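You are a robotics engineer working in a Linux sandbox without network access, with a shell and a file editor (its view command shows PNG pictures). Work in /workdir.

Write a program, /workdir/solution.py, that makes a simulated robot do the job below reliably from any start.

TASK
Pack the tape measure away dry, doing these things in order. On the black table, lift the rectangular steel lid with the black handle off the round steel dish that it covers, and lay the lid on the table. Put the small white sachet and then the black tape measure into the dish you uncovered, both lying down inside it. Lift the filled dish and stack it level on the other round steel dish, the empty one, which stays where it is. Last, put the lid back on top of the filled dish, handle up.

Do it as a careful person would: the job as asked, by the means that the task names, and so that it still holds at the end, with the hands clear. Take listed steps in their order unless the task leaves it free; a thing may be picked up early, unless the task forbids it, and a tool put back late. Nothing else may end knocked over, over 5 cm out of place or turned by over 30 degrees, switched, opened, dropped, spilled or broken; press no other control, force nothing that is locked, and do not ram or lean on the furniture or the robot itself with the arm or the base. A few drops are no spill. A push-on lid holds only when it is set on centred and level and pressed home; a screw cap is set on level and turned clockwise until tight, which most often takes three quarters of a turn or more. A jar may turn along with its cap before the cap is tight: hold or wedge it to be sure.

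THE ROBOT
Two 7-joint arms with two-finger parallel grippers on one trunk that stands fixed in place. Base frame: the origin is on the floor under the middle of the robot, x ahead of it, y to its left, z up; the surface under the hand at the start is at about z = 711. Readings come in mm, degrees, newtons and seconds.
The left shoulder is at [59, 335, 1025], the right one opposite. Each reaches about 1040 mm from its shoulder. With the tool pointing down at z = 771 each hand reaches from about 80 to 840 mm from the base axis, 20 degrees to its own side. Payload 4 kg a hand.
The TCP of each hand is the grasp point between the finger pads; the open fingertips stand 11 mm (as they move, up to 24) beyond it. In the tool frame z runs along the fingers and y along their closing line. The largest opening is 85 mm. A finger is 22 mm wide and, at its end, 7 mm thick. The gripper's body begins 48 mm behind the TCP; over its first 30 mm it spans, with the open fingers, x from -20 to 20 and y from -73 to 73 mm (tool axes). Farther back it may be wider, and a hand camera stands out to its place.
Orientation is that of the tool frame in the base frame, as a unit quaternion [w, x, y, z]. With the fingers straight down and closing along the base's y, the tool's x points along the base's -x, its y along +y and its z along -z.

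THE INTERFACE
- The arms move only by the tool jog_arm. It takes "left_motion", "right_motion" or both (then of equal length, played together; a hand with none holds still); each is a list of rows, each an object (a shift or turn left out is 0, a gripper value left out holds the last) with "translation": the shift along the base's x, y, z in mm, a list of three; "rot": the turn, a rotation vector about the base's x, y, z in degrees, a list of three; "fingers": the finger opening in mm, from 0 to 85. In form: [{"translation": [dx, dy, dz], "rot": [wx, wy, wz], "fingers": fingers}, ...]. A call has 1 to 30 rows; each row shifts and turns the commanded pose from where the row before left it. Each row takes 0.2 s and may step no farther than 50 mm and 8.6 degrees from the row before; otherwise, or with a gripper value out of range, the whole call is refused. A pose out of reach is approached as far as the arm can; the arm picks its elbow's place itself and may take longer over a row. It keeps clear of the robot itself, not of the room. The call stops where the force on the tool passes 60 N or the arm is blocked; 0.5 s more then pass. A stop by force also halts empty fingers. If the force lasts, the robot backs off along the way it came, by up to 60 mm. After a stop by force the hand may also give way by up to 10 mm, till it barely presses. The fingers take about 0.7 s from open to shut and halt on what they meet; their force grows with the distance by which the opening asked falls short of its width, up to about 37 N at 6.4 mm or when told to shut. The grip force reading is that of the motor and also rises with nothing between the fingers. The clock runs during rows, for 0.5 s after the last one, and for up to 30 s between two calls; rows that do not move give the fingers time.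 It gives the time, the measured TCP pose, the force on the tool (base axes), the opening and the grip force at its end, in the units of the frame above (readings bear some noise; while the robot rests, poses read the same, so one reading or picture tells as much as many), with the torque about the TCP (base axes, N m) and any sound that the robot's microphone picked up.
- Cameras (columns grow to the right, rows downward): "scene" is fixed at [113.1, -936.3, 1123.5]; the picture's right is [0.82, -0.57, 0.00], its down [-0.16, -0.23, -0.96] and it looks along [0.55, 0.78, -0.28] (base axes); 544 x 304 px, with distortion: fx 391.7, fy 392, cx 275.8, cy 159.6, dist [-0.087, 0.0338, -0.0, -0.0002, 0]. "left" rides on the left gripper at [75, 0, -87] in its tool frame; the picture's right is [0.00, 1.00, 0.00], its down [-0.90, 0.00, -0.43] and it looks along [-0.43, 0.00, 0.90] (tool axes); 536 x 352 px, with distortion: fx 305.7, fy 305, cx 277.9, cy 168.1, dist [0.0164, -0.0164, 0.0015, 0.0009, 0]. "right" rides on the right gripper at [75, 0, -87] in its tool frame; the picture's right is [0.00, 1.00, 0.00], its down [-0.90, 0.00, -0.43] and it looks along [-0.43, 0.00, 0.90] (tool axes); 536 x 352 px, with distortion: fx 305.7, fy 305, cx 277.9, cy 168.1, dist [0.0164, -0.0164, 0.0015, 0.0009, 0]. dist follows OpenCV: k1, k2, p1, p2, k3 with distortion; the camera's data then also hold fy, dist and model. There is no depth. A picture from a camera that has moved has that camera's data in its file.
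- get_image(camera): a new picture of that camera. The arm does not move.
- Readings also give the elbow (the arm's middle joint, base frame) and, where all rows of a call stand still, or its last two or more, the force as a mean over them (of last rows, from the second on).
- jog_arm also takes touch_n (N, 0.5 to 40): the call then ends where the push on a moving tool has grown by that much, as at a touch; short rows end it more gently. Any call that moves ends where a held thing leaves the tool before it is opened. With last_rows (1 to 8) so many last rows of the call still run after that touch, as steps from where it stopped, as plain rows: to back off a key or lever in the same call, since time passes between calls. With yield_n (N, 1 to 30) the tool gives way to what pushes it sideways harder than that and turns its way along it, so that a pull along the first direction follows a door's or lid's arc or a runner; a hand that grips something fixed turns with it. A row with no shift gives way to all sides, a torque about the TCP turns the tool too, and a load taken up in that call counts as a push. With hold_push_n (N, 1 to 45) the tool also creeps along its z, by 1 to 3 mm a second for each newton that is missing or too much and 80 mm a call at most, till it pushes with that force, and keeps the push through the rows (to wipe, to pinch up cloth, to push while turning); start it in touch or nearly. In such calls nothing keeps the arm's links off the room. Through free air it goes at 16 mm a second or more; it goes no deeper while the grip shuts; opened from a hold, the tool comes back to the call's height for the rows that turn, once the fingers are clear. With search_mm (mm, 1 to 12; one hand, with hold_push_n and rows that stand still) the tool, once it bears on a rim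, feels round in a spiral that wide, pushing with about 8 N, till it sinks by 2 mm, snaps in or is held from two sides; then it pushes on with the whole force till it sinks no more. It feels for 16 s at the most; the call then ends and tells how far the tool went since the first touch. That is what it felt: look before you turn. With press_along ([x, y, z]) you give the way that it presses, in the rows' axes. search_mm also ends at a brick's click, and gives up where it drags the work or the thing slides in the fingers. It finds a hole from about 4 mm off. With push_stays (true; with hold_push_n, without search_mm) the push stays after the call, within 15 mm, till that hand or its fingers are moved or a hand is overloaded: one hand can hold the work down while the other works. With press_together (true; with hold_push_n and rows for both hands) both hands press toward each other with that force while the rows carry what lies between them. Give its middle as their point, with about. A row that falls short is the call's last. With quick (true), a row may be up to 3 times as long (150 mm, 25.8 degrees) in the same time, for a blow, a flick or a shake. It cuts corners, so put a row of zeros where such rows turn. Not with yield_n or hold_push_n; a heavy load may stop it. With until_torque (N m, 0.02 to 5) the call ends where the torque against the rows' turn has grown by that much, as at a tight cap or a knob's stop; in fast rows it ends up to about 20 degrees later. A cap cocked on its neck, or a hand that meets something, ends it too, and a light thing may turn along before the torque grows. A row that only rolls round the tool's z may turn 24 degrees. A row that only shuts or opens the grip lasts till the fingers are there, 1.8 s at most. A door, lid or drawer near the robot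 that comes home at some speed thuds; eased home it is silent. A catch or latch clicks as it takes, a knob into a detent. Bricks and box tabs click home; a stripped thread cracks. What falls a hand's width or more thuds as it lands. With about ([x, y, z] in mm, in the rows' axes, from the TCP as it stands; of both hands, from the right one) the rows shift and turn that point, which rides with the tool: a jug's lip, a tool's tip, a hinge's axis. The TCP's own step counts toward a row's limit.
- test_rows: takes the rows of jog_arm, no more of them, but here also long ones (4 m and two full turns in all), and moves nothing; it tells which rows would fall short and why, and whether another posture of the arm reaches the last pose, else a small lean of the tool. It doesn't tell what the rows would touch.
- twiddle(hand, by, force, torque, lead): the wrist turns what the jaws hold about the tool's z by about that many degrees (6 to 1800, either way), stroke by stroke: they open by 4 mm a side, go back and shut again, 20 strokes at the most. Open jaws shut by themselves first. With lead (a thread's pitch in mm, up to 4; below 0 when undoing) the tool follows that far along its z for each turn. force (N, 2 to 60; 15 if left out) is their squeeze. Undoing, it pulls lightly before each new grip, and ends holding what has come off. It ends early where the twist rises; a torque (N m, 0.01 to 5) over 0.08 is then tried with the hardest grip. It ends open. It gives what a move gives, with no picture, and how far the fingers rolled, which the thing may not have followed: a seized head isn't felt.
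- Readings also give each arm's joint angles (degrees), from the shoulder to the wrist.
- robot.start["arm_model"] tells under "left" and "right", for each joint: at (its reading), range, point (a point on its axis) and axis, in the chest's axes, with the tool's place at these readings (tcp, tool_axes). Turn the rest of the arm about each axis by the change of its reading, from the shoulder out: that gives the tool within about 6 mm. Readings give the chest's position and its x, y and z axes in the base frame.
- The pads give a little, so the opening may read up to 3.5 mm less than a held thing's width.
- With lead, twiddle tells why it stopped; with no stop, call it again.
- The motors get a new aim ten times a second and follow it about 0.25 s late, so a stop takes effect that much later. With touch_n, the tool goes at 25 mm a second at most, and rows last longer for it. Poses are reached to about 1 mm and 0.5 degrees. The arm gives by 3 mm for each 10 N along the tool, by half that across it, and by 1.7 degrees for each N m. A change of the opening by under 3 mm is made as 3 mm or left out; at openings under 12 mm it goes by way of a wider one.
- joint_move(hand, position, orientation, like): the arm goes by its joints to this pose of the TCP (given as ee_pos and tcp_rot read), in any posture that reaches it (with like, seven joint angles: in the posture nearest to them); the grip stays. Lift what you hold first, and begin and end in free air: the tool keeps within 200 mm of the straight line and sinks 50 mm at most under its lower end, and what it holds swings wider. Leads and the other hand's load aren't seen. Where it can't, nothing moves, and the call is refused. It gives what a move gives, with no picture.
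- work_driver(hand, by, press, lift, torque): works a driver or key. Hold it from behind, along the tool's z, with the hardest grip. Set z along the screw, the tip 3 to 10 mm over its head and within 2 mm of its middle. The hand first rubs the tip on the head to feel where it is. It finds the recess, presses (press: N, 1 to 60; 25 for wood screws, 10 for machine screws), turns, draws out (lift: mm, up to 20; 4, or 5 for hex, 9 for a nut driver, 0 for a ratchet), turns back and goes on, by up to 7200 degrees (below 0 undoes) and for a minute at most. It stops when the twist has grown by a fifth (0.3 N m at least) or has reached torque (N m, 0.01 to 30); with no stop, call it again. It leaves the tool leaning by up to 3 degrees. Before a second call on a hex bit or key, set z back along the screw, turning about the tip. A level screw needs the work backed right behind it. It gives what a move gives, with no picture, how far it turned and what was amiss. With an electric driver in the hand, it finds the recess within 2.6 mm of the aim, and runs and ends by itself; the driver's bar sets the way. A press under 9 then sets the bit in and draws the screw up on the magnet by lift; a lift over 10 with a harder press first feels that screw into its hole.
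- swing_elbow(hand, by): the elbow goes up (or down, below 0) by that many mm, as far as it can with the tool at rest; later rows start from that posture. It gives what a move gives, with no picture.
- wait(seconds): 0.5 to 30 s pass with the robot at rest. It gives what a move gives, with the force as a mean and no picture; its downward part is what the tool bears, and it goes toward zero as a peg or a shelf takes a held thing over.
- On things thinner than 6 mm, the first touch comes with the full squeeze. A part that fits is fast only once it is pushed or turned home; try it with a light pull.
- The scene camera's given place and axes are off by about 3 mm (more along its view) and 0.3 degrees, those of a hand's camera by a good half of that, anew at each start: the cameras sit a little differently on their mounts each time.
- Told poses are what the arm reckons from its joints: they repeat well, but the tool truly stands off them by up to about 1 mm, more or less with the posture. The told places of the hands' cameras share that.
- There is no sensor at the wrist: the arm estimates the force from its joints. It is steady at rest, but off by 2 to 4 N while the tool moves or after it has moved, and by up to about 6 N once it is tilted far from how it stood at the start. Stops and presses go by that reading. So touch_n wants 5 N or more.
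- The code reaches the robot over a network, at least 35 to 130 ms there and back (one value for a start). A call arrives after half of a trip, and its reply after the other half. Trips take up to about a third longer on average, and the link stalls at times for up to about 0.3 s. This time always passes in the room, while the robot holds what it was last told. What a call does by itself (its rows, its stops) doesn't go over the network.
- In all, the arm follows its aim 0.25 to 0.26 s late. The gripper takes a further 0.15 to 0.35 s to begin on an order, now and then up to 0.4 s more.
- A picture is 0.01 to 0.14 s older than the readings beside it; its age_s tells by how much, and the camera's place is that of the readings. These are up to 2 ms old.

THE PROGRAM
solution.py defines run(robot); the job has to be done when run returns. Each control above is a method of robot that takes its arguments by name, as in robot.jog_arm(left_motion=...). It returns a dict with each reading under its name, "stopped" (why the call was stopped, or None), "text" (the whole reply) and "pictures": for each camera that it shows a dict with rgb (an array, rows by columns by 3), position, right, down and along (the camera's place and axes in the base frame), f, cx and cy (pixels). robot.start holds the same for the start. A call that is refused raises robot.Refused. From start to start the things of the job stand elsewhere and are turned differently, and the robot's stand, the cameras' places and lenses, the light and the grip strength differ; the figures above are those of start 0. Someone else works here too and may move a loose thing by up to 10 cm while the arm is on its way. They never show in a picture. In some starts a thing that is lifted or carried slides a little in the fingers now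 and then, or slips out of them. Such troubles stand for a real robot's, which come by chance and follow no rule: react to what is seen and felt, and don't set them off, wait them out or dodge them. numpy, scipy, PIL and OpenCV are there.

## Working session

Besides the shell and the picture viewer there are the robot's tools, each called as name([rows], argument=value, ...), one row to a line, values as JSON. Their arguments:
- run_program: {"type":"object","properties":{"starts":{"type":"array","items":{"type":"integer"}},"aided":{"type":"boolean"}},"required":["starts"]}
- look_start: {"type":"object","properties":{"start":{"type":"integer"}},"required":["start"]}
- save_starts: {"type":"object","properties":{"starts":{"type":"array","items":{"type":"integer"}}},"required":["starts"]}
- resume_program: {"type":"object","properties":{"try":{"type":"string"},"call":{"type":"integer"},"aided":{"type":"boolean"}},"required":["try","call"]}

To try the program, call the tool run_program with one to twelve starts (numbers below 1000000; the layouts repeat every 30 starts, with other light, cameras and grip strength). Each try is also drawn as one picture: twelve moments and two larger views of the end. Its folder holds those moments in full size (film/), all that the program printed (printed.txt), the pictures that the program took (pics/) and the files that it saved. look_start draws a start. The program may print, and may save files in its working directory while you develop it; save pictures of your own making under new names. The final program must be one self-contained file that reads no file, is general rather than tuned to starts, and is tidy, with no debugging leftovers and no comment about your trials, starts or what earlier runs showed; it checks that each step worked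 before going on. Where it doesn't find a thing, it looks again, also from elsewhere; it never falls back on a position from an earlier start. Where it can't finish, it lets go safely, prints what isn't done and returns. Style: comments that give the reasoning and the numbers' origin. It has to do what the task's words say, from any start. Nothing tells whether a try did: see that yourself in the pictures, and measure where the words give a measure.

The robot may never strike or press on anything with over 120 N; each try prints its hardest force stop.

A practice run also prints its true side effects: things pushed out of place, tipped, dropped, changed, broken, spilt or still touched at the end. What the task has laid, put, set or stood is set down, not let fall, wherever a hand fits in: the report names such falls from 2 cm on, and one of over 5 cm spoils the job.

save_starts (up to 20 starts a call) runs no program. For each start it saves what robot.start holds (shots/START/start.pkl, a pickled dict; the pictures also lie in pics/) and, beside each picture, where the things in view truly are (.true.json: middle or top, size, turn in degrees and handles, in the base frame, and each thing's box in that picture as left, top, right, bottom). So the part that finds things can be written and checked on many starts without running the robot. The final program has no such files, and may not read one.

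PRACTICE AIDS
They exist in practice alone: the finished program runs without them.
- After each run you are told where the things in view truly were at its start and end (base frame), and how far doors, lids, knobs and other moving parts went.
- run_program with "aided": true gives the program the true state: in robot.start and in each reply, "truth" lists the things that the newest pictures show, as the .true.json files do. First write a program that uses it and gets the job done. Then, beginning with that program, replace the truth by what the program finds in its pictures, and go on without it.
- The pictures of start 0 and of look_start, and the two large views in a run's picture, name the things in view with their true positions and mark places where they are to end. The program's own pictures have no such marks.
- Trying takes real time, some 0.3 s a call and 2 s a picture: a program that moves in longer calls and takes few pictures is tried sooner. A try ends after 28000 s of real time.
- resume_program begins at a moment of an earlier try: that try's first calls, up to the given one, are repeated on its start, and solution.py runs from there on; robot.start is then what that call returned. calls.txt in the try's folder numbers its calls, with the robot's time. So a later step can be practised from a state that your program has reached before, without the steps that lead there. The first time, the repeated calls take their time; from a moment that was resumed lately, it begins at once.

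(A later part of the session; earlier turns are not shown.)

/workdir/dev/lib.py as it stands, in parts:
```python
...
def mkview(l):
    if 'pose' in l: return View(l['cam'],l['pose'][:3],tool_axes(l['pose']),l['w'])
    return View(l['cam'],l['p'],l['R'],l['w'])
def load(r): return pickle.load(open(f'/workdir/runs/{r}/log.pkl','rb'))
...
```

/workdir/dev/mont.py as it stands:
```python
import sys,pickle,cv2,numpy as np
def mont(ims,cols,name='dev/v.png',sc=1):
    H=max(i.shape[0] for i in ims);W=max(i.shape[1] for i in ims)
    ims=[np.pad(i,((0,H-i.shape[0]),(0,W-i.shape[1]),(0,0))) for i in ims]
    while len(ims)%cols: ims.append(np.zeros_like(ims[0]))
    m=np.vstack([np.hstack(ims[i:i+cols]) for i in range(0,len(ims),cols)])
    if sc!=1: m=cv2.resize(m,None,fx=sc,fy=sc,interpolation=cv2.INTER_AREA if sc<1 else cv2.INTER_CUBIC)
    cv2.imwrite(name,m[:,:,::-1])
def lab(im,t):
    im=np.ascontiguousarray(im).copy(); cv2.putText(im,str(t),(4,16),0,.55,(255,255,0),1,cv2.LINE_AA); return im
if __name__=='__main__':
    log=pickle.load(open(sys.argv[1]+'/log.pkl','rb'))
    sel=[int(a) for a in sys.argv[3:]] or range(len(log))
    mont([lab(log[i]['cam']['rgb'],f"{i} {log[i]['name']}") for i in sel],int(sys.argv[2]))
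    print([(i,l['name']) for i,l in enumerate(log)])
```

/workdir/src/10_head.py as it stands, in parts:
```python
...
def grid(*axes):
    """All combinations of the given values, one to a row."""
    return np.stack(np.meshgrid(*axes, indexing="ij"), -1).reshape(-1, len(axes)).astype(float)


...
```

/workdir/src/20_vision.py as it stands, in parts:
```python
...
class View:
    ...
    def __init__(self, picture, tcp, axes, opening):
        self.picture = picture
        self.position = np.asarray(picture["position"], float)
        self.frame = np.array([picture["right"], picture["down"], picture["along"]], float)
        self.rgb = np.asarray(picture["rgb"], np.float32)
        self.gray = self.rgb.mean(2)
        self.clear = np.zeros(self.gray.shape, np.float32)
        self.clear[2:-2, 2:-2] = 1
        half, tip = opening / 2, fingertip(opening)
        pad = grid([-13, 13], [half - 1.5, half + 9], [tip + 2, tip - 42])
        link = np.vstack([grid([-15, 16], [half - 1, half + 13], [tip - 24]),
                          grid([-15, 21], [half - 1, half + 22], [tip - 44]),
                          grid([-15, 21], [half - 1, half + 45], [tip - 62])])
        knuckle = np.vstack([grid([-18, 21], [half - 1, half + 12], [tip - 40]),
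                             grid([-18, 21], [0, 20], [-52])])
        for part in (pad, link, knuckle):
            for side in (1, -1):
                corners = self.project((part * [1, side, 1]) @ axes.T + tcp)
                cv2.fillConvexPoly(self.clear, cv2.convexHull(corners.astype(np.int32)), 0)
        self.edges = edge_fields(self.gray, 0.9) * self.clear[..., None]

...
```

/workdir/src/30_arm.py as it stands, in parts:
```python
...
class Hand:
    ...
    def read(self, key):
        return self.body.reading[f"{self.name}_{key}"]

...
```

View /workdir/dev/v.png

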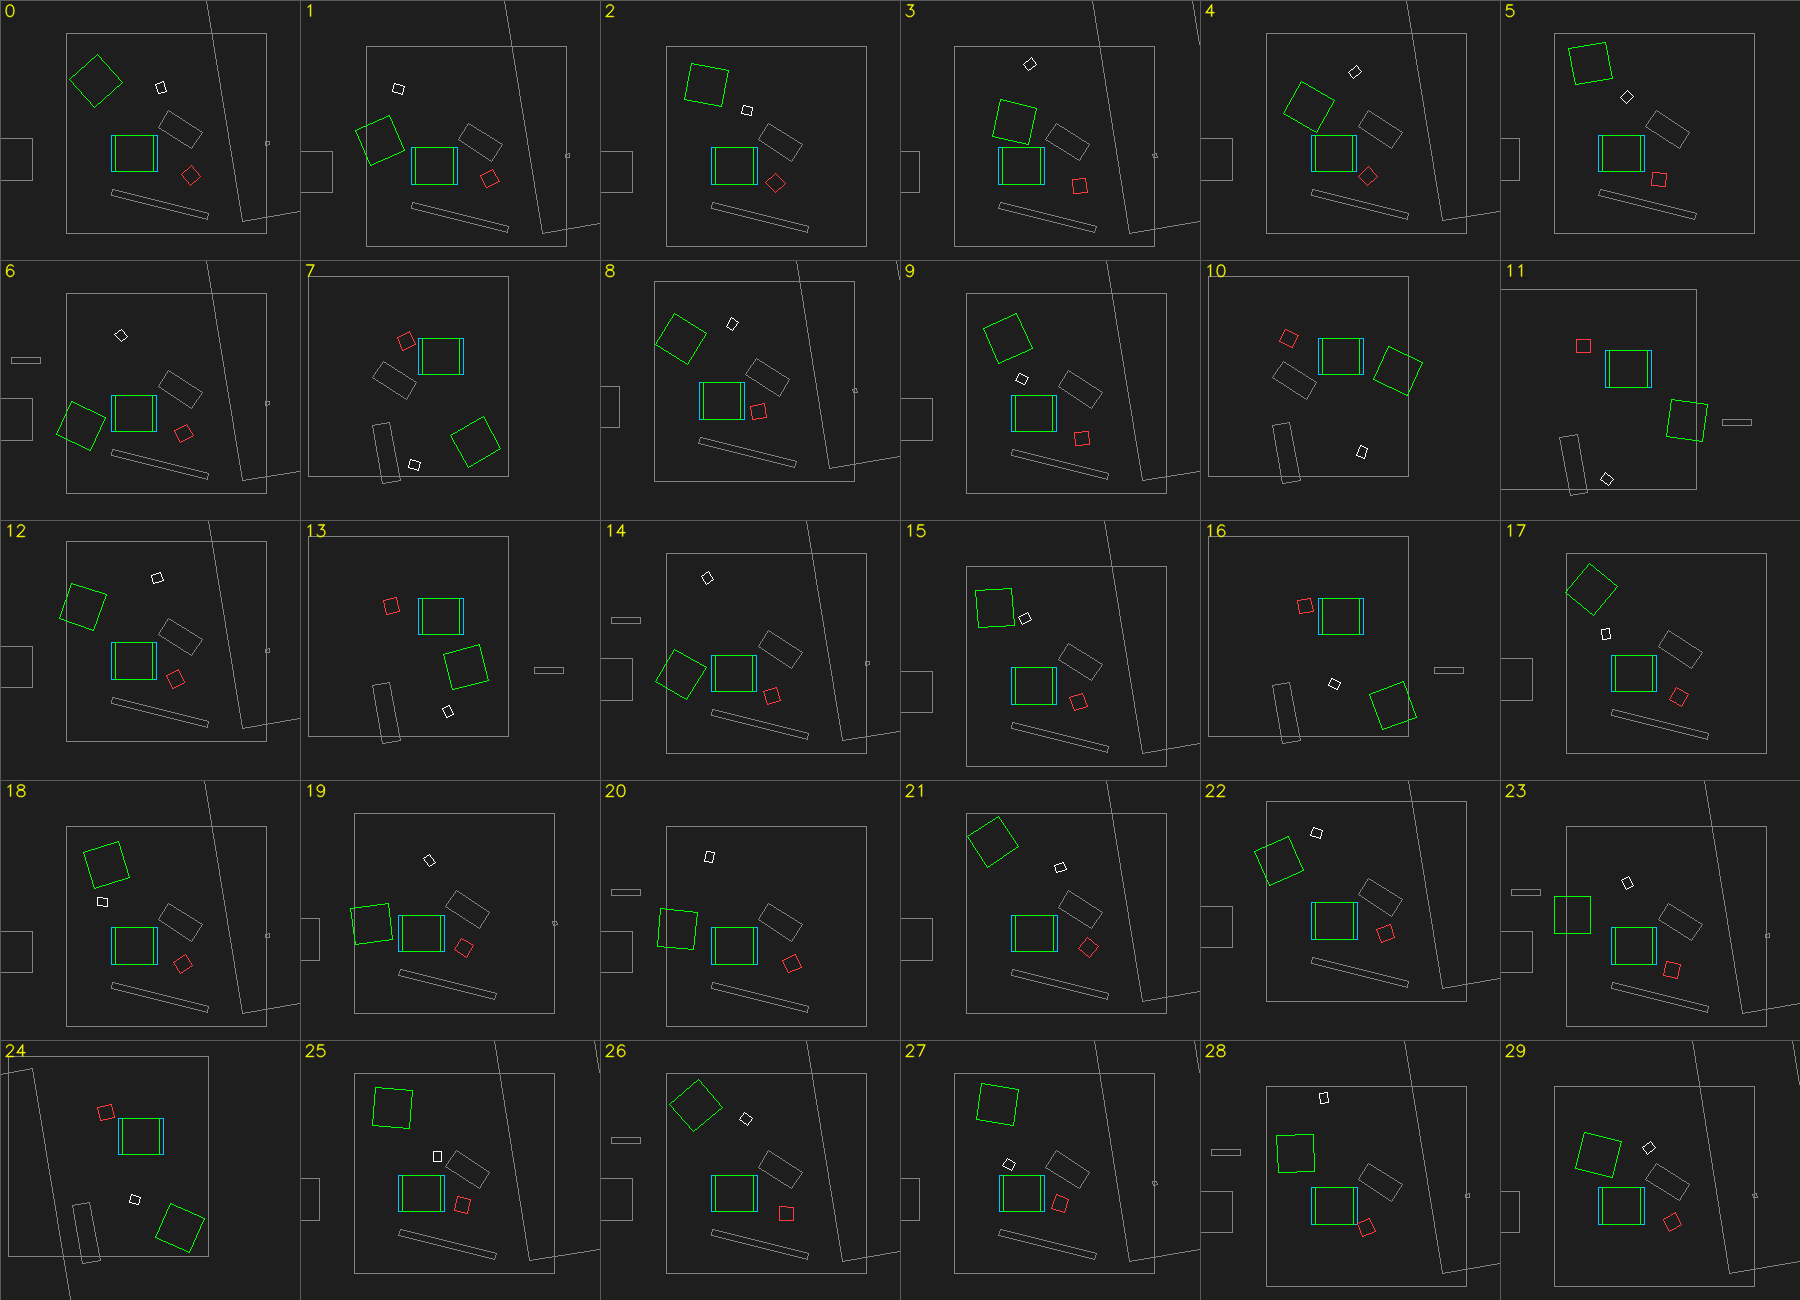

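```bash
cd /workdir && python3 - <<'E'
import re
s=open('src/20_vision.py').read()
a=s.index("        pad = grid([-13, 13]"); b=s.index("            for side in (1, -1):")
s=s[:a]+'''        pad = grid([-12.5, 12.5], [half - 1.5, half + 8.5], [tip + 1.5, tip - 39])
        finger = np.vstack([grid([-8.5, 8.5], [half + 5, half + 15], [tip - 17]),
                            grid([-15, 15], [half + 5, half + 15], [tip - 36]),
                            grid([-15, 15], [half + 3, half + 24], [tip - 52])])
        link = np.vstack([grid([-20, 20.5], [half + 1, half + 13], [tip - 39, tip - 50]),
                          grid([-20, 20.5], [5, 21], [-50])])
        for part in (pad, finger, link):
'''+s[b:]
open('src/20_vision.py','w').write(s)
E
cat > dev/t2.py <<'E'
exec(open('/workdir/dev/lib.py').read())
l5=load('005_start20'); l6=load('006_start20'); l7=load('007_start37')
print([(i,l['name'],round(l['w'])) for i,l in enumerate(l5)])
ims=[]
for l in [l7[3],l6[3],l6[6],l6[9]]+[l5[i] for i in (5,11)]:
    v=mkview(l); im=(255*(v.rgb/255)**.6).astype(np.uint8); im=cv2.resize(im,None,fx=1.5,fy=1.5)
    m=cv2.resize(v.clear,None,fx=1.5,fy=1.5)>.5
    cs,_=cv2.findContours(m.astype(np.uint8),cv2.RETR_LIST,cv2.CHAIN_APPROX_NONE); cv2.drawContours(im,cs,-1,(255,0,0),1)
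    ims.append(im[270:])
mont(ims,2)
E
python3 dev/t2.py
```

```text
[(0, 'lid open', 40), (1, 'lid shut', 9), (2, 'lid up', 9), (3, 'under', 9), (4, 'under2', 85), (5, 'lid down', 9), (6, 'lid free', 40), (7, 'sachet', 56), (8, 'sachet touch', 56), (9, 'sachet shut', 32), (10, 'sachet up', 32), (11, 'over dish', 32), (12, 'sachet in', 46), (13, 'tape', 74), (14, 'tape up', 56), (15, 'tape over', 56), (16, 'tape in', 64), (17, 'dish', 28), (18, 'dish shut', 7), (19, 'dish up', 9), (20, 'dish up', 9), (21, 'dish over', 6), (22, 'dish down', 6), (23, 'dish down', 6), (24, 'dish free', 14), (25, 'stack', 14), (26, 'lid over', 9), (27, 'lid on', 9), (28, 'end', 40)]
```

View /workdir/dev/v.png

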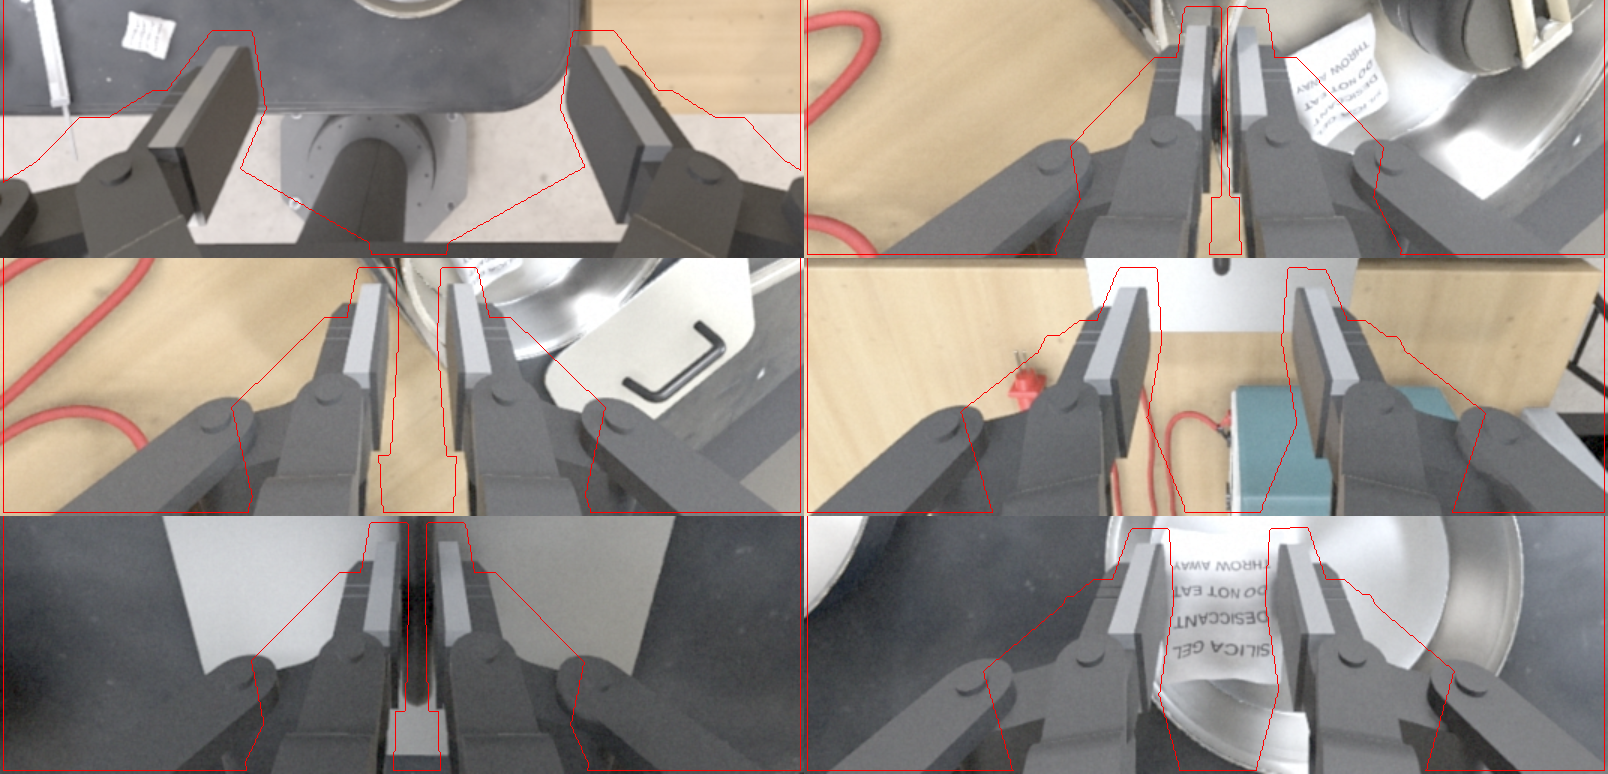

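```bash
cd /workdir && python3 - <<'E'
s=open('src/20_vision.py').read()
a=s.index("        pad = grid([-12.5"); b=s.index("            for side in (1, -1):")
s=s[:a]+'''        # Corners of the gripper's parts in the tool frame, read off pictures at several openings.
        pad = grid([-12.5, 11.5], [half - 1.2, half + 8.5], [tip + 1, tip - 39])
        finger = np.vstack([grid([-8, 8], [half + 5, half + 13.5], [tip - 14]),
                            grid([-12, 11], [half - 1, half + 16], [tip - 44, tip - 75])])
        link = np.vstack([grid([-10, 11], [half + 5, half + 30], [tip - 42]),
                          grid([-10, 11], [half + 5, half + 62], [tip - 76])])
        body = np.vstack([grid([-20, 0], [half + 5], [tip - 44]), grid([-20, 0], [0], [-45]),
                          grid([-20, 0], [0, half + 5], [-60])])
        for part in (pad, finger, link, body):
'''+s[b:]
open('src/20_vision.py','w').write(s)
E
sed -i '/^print/d' dev/t2.py; python3 dev/t2.py
```

```text
(no output)
```

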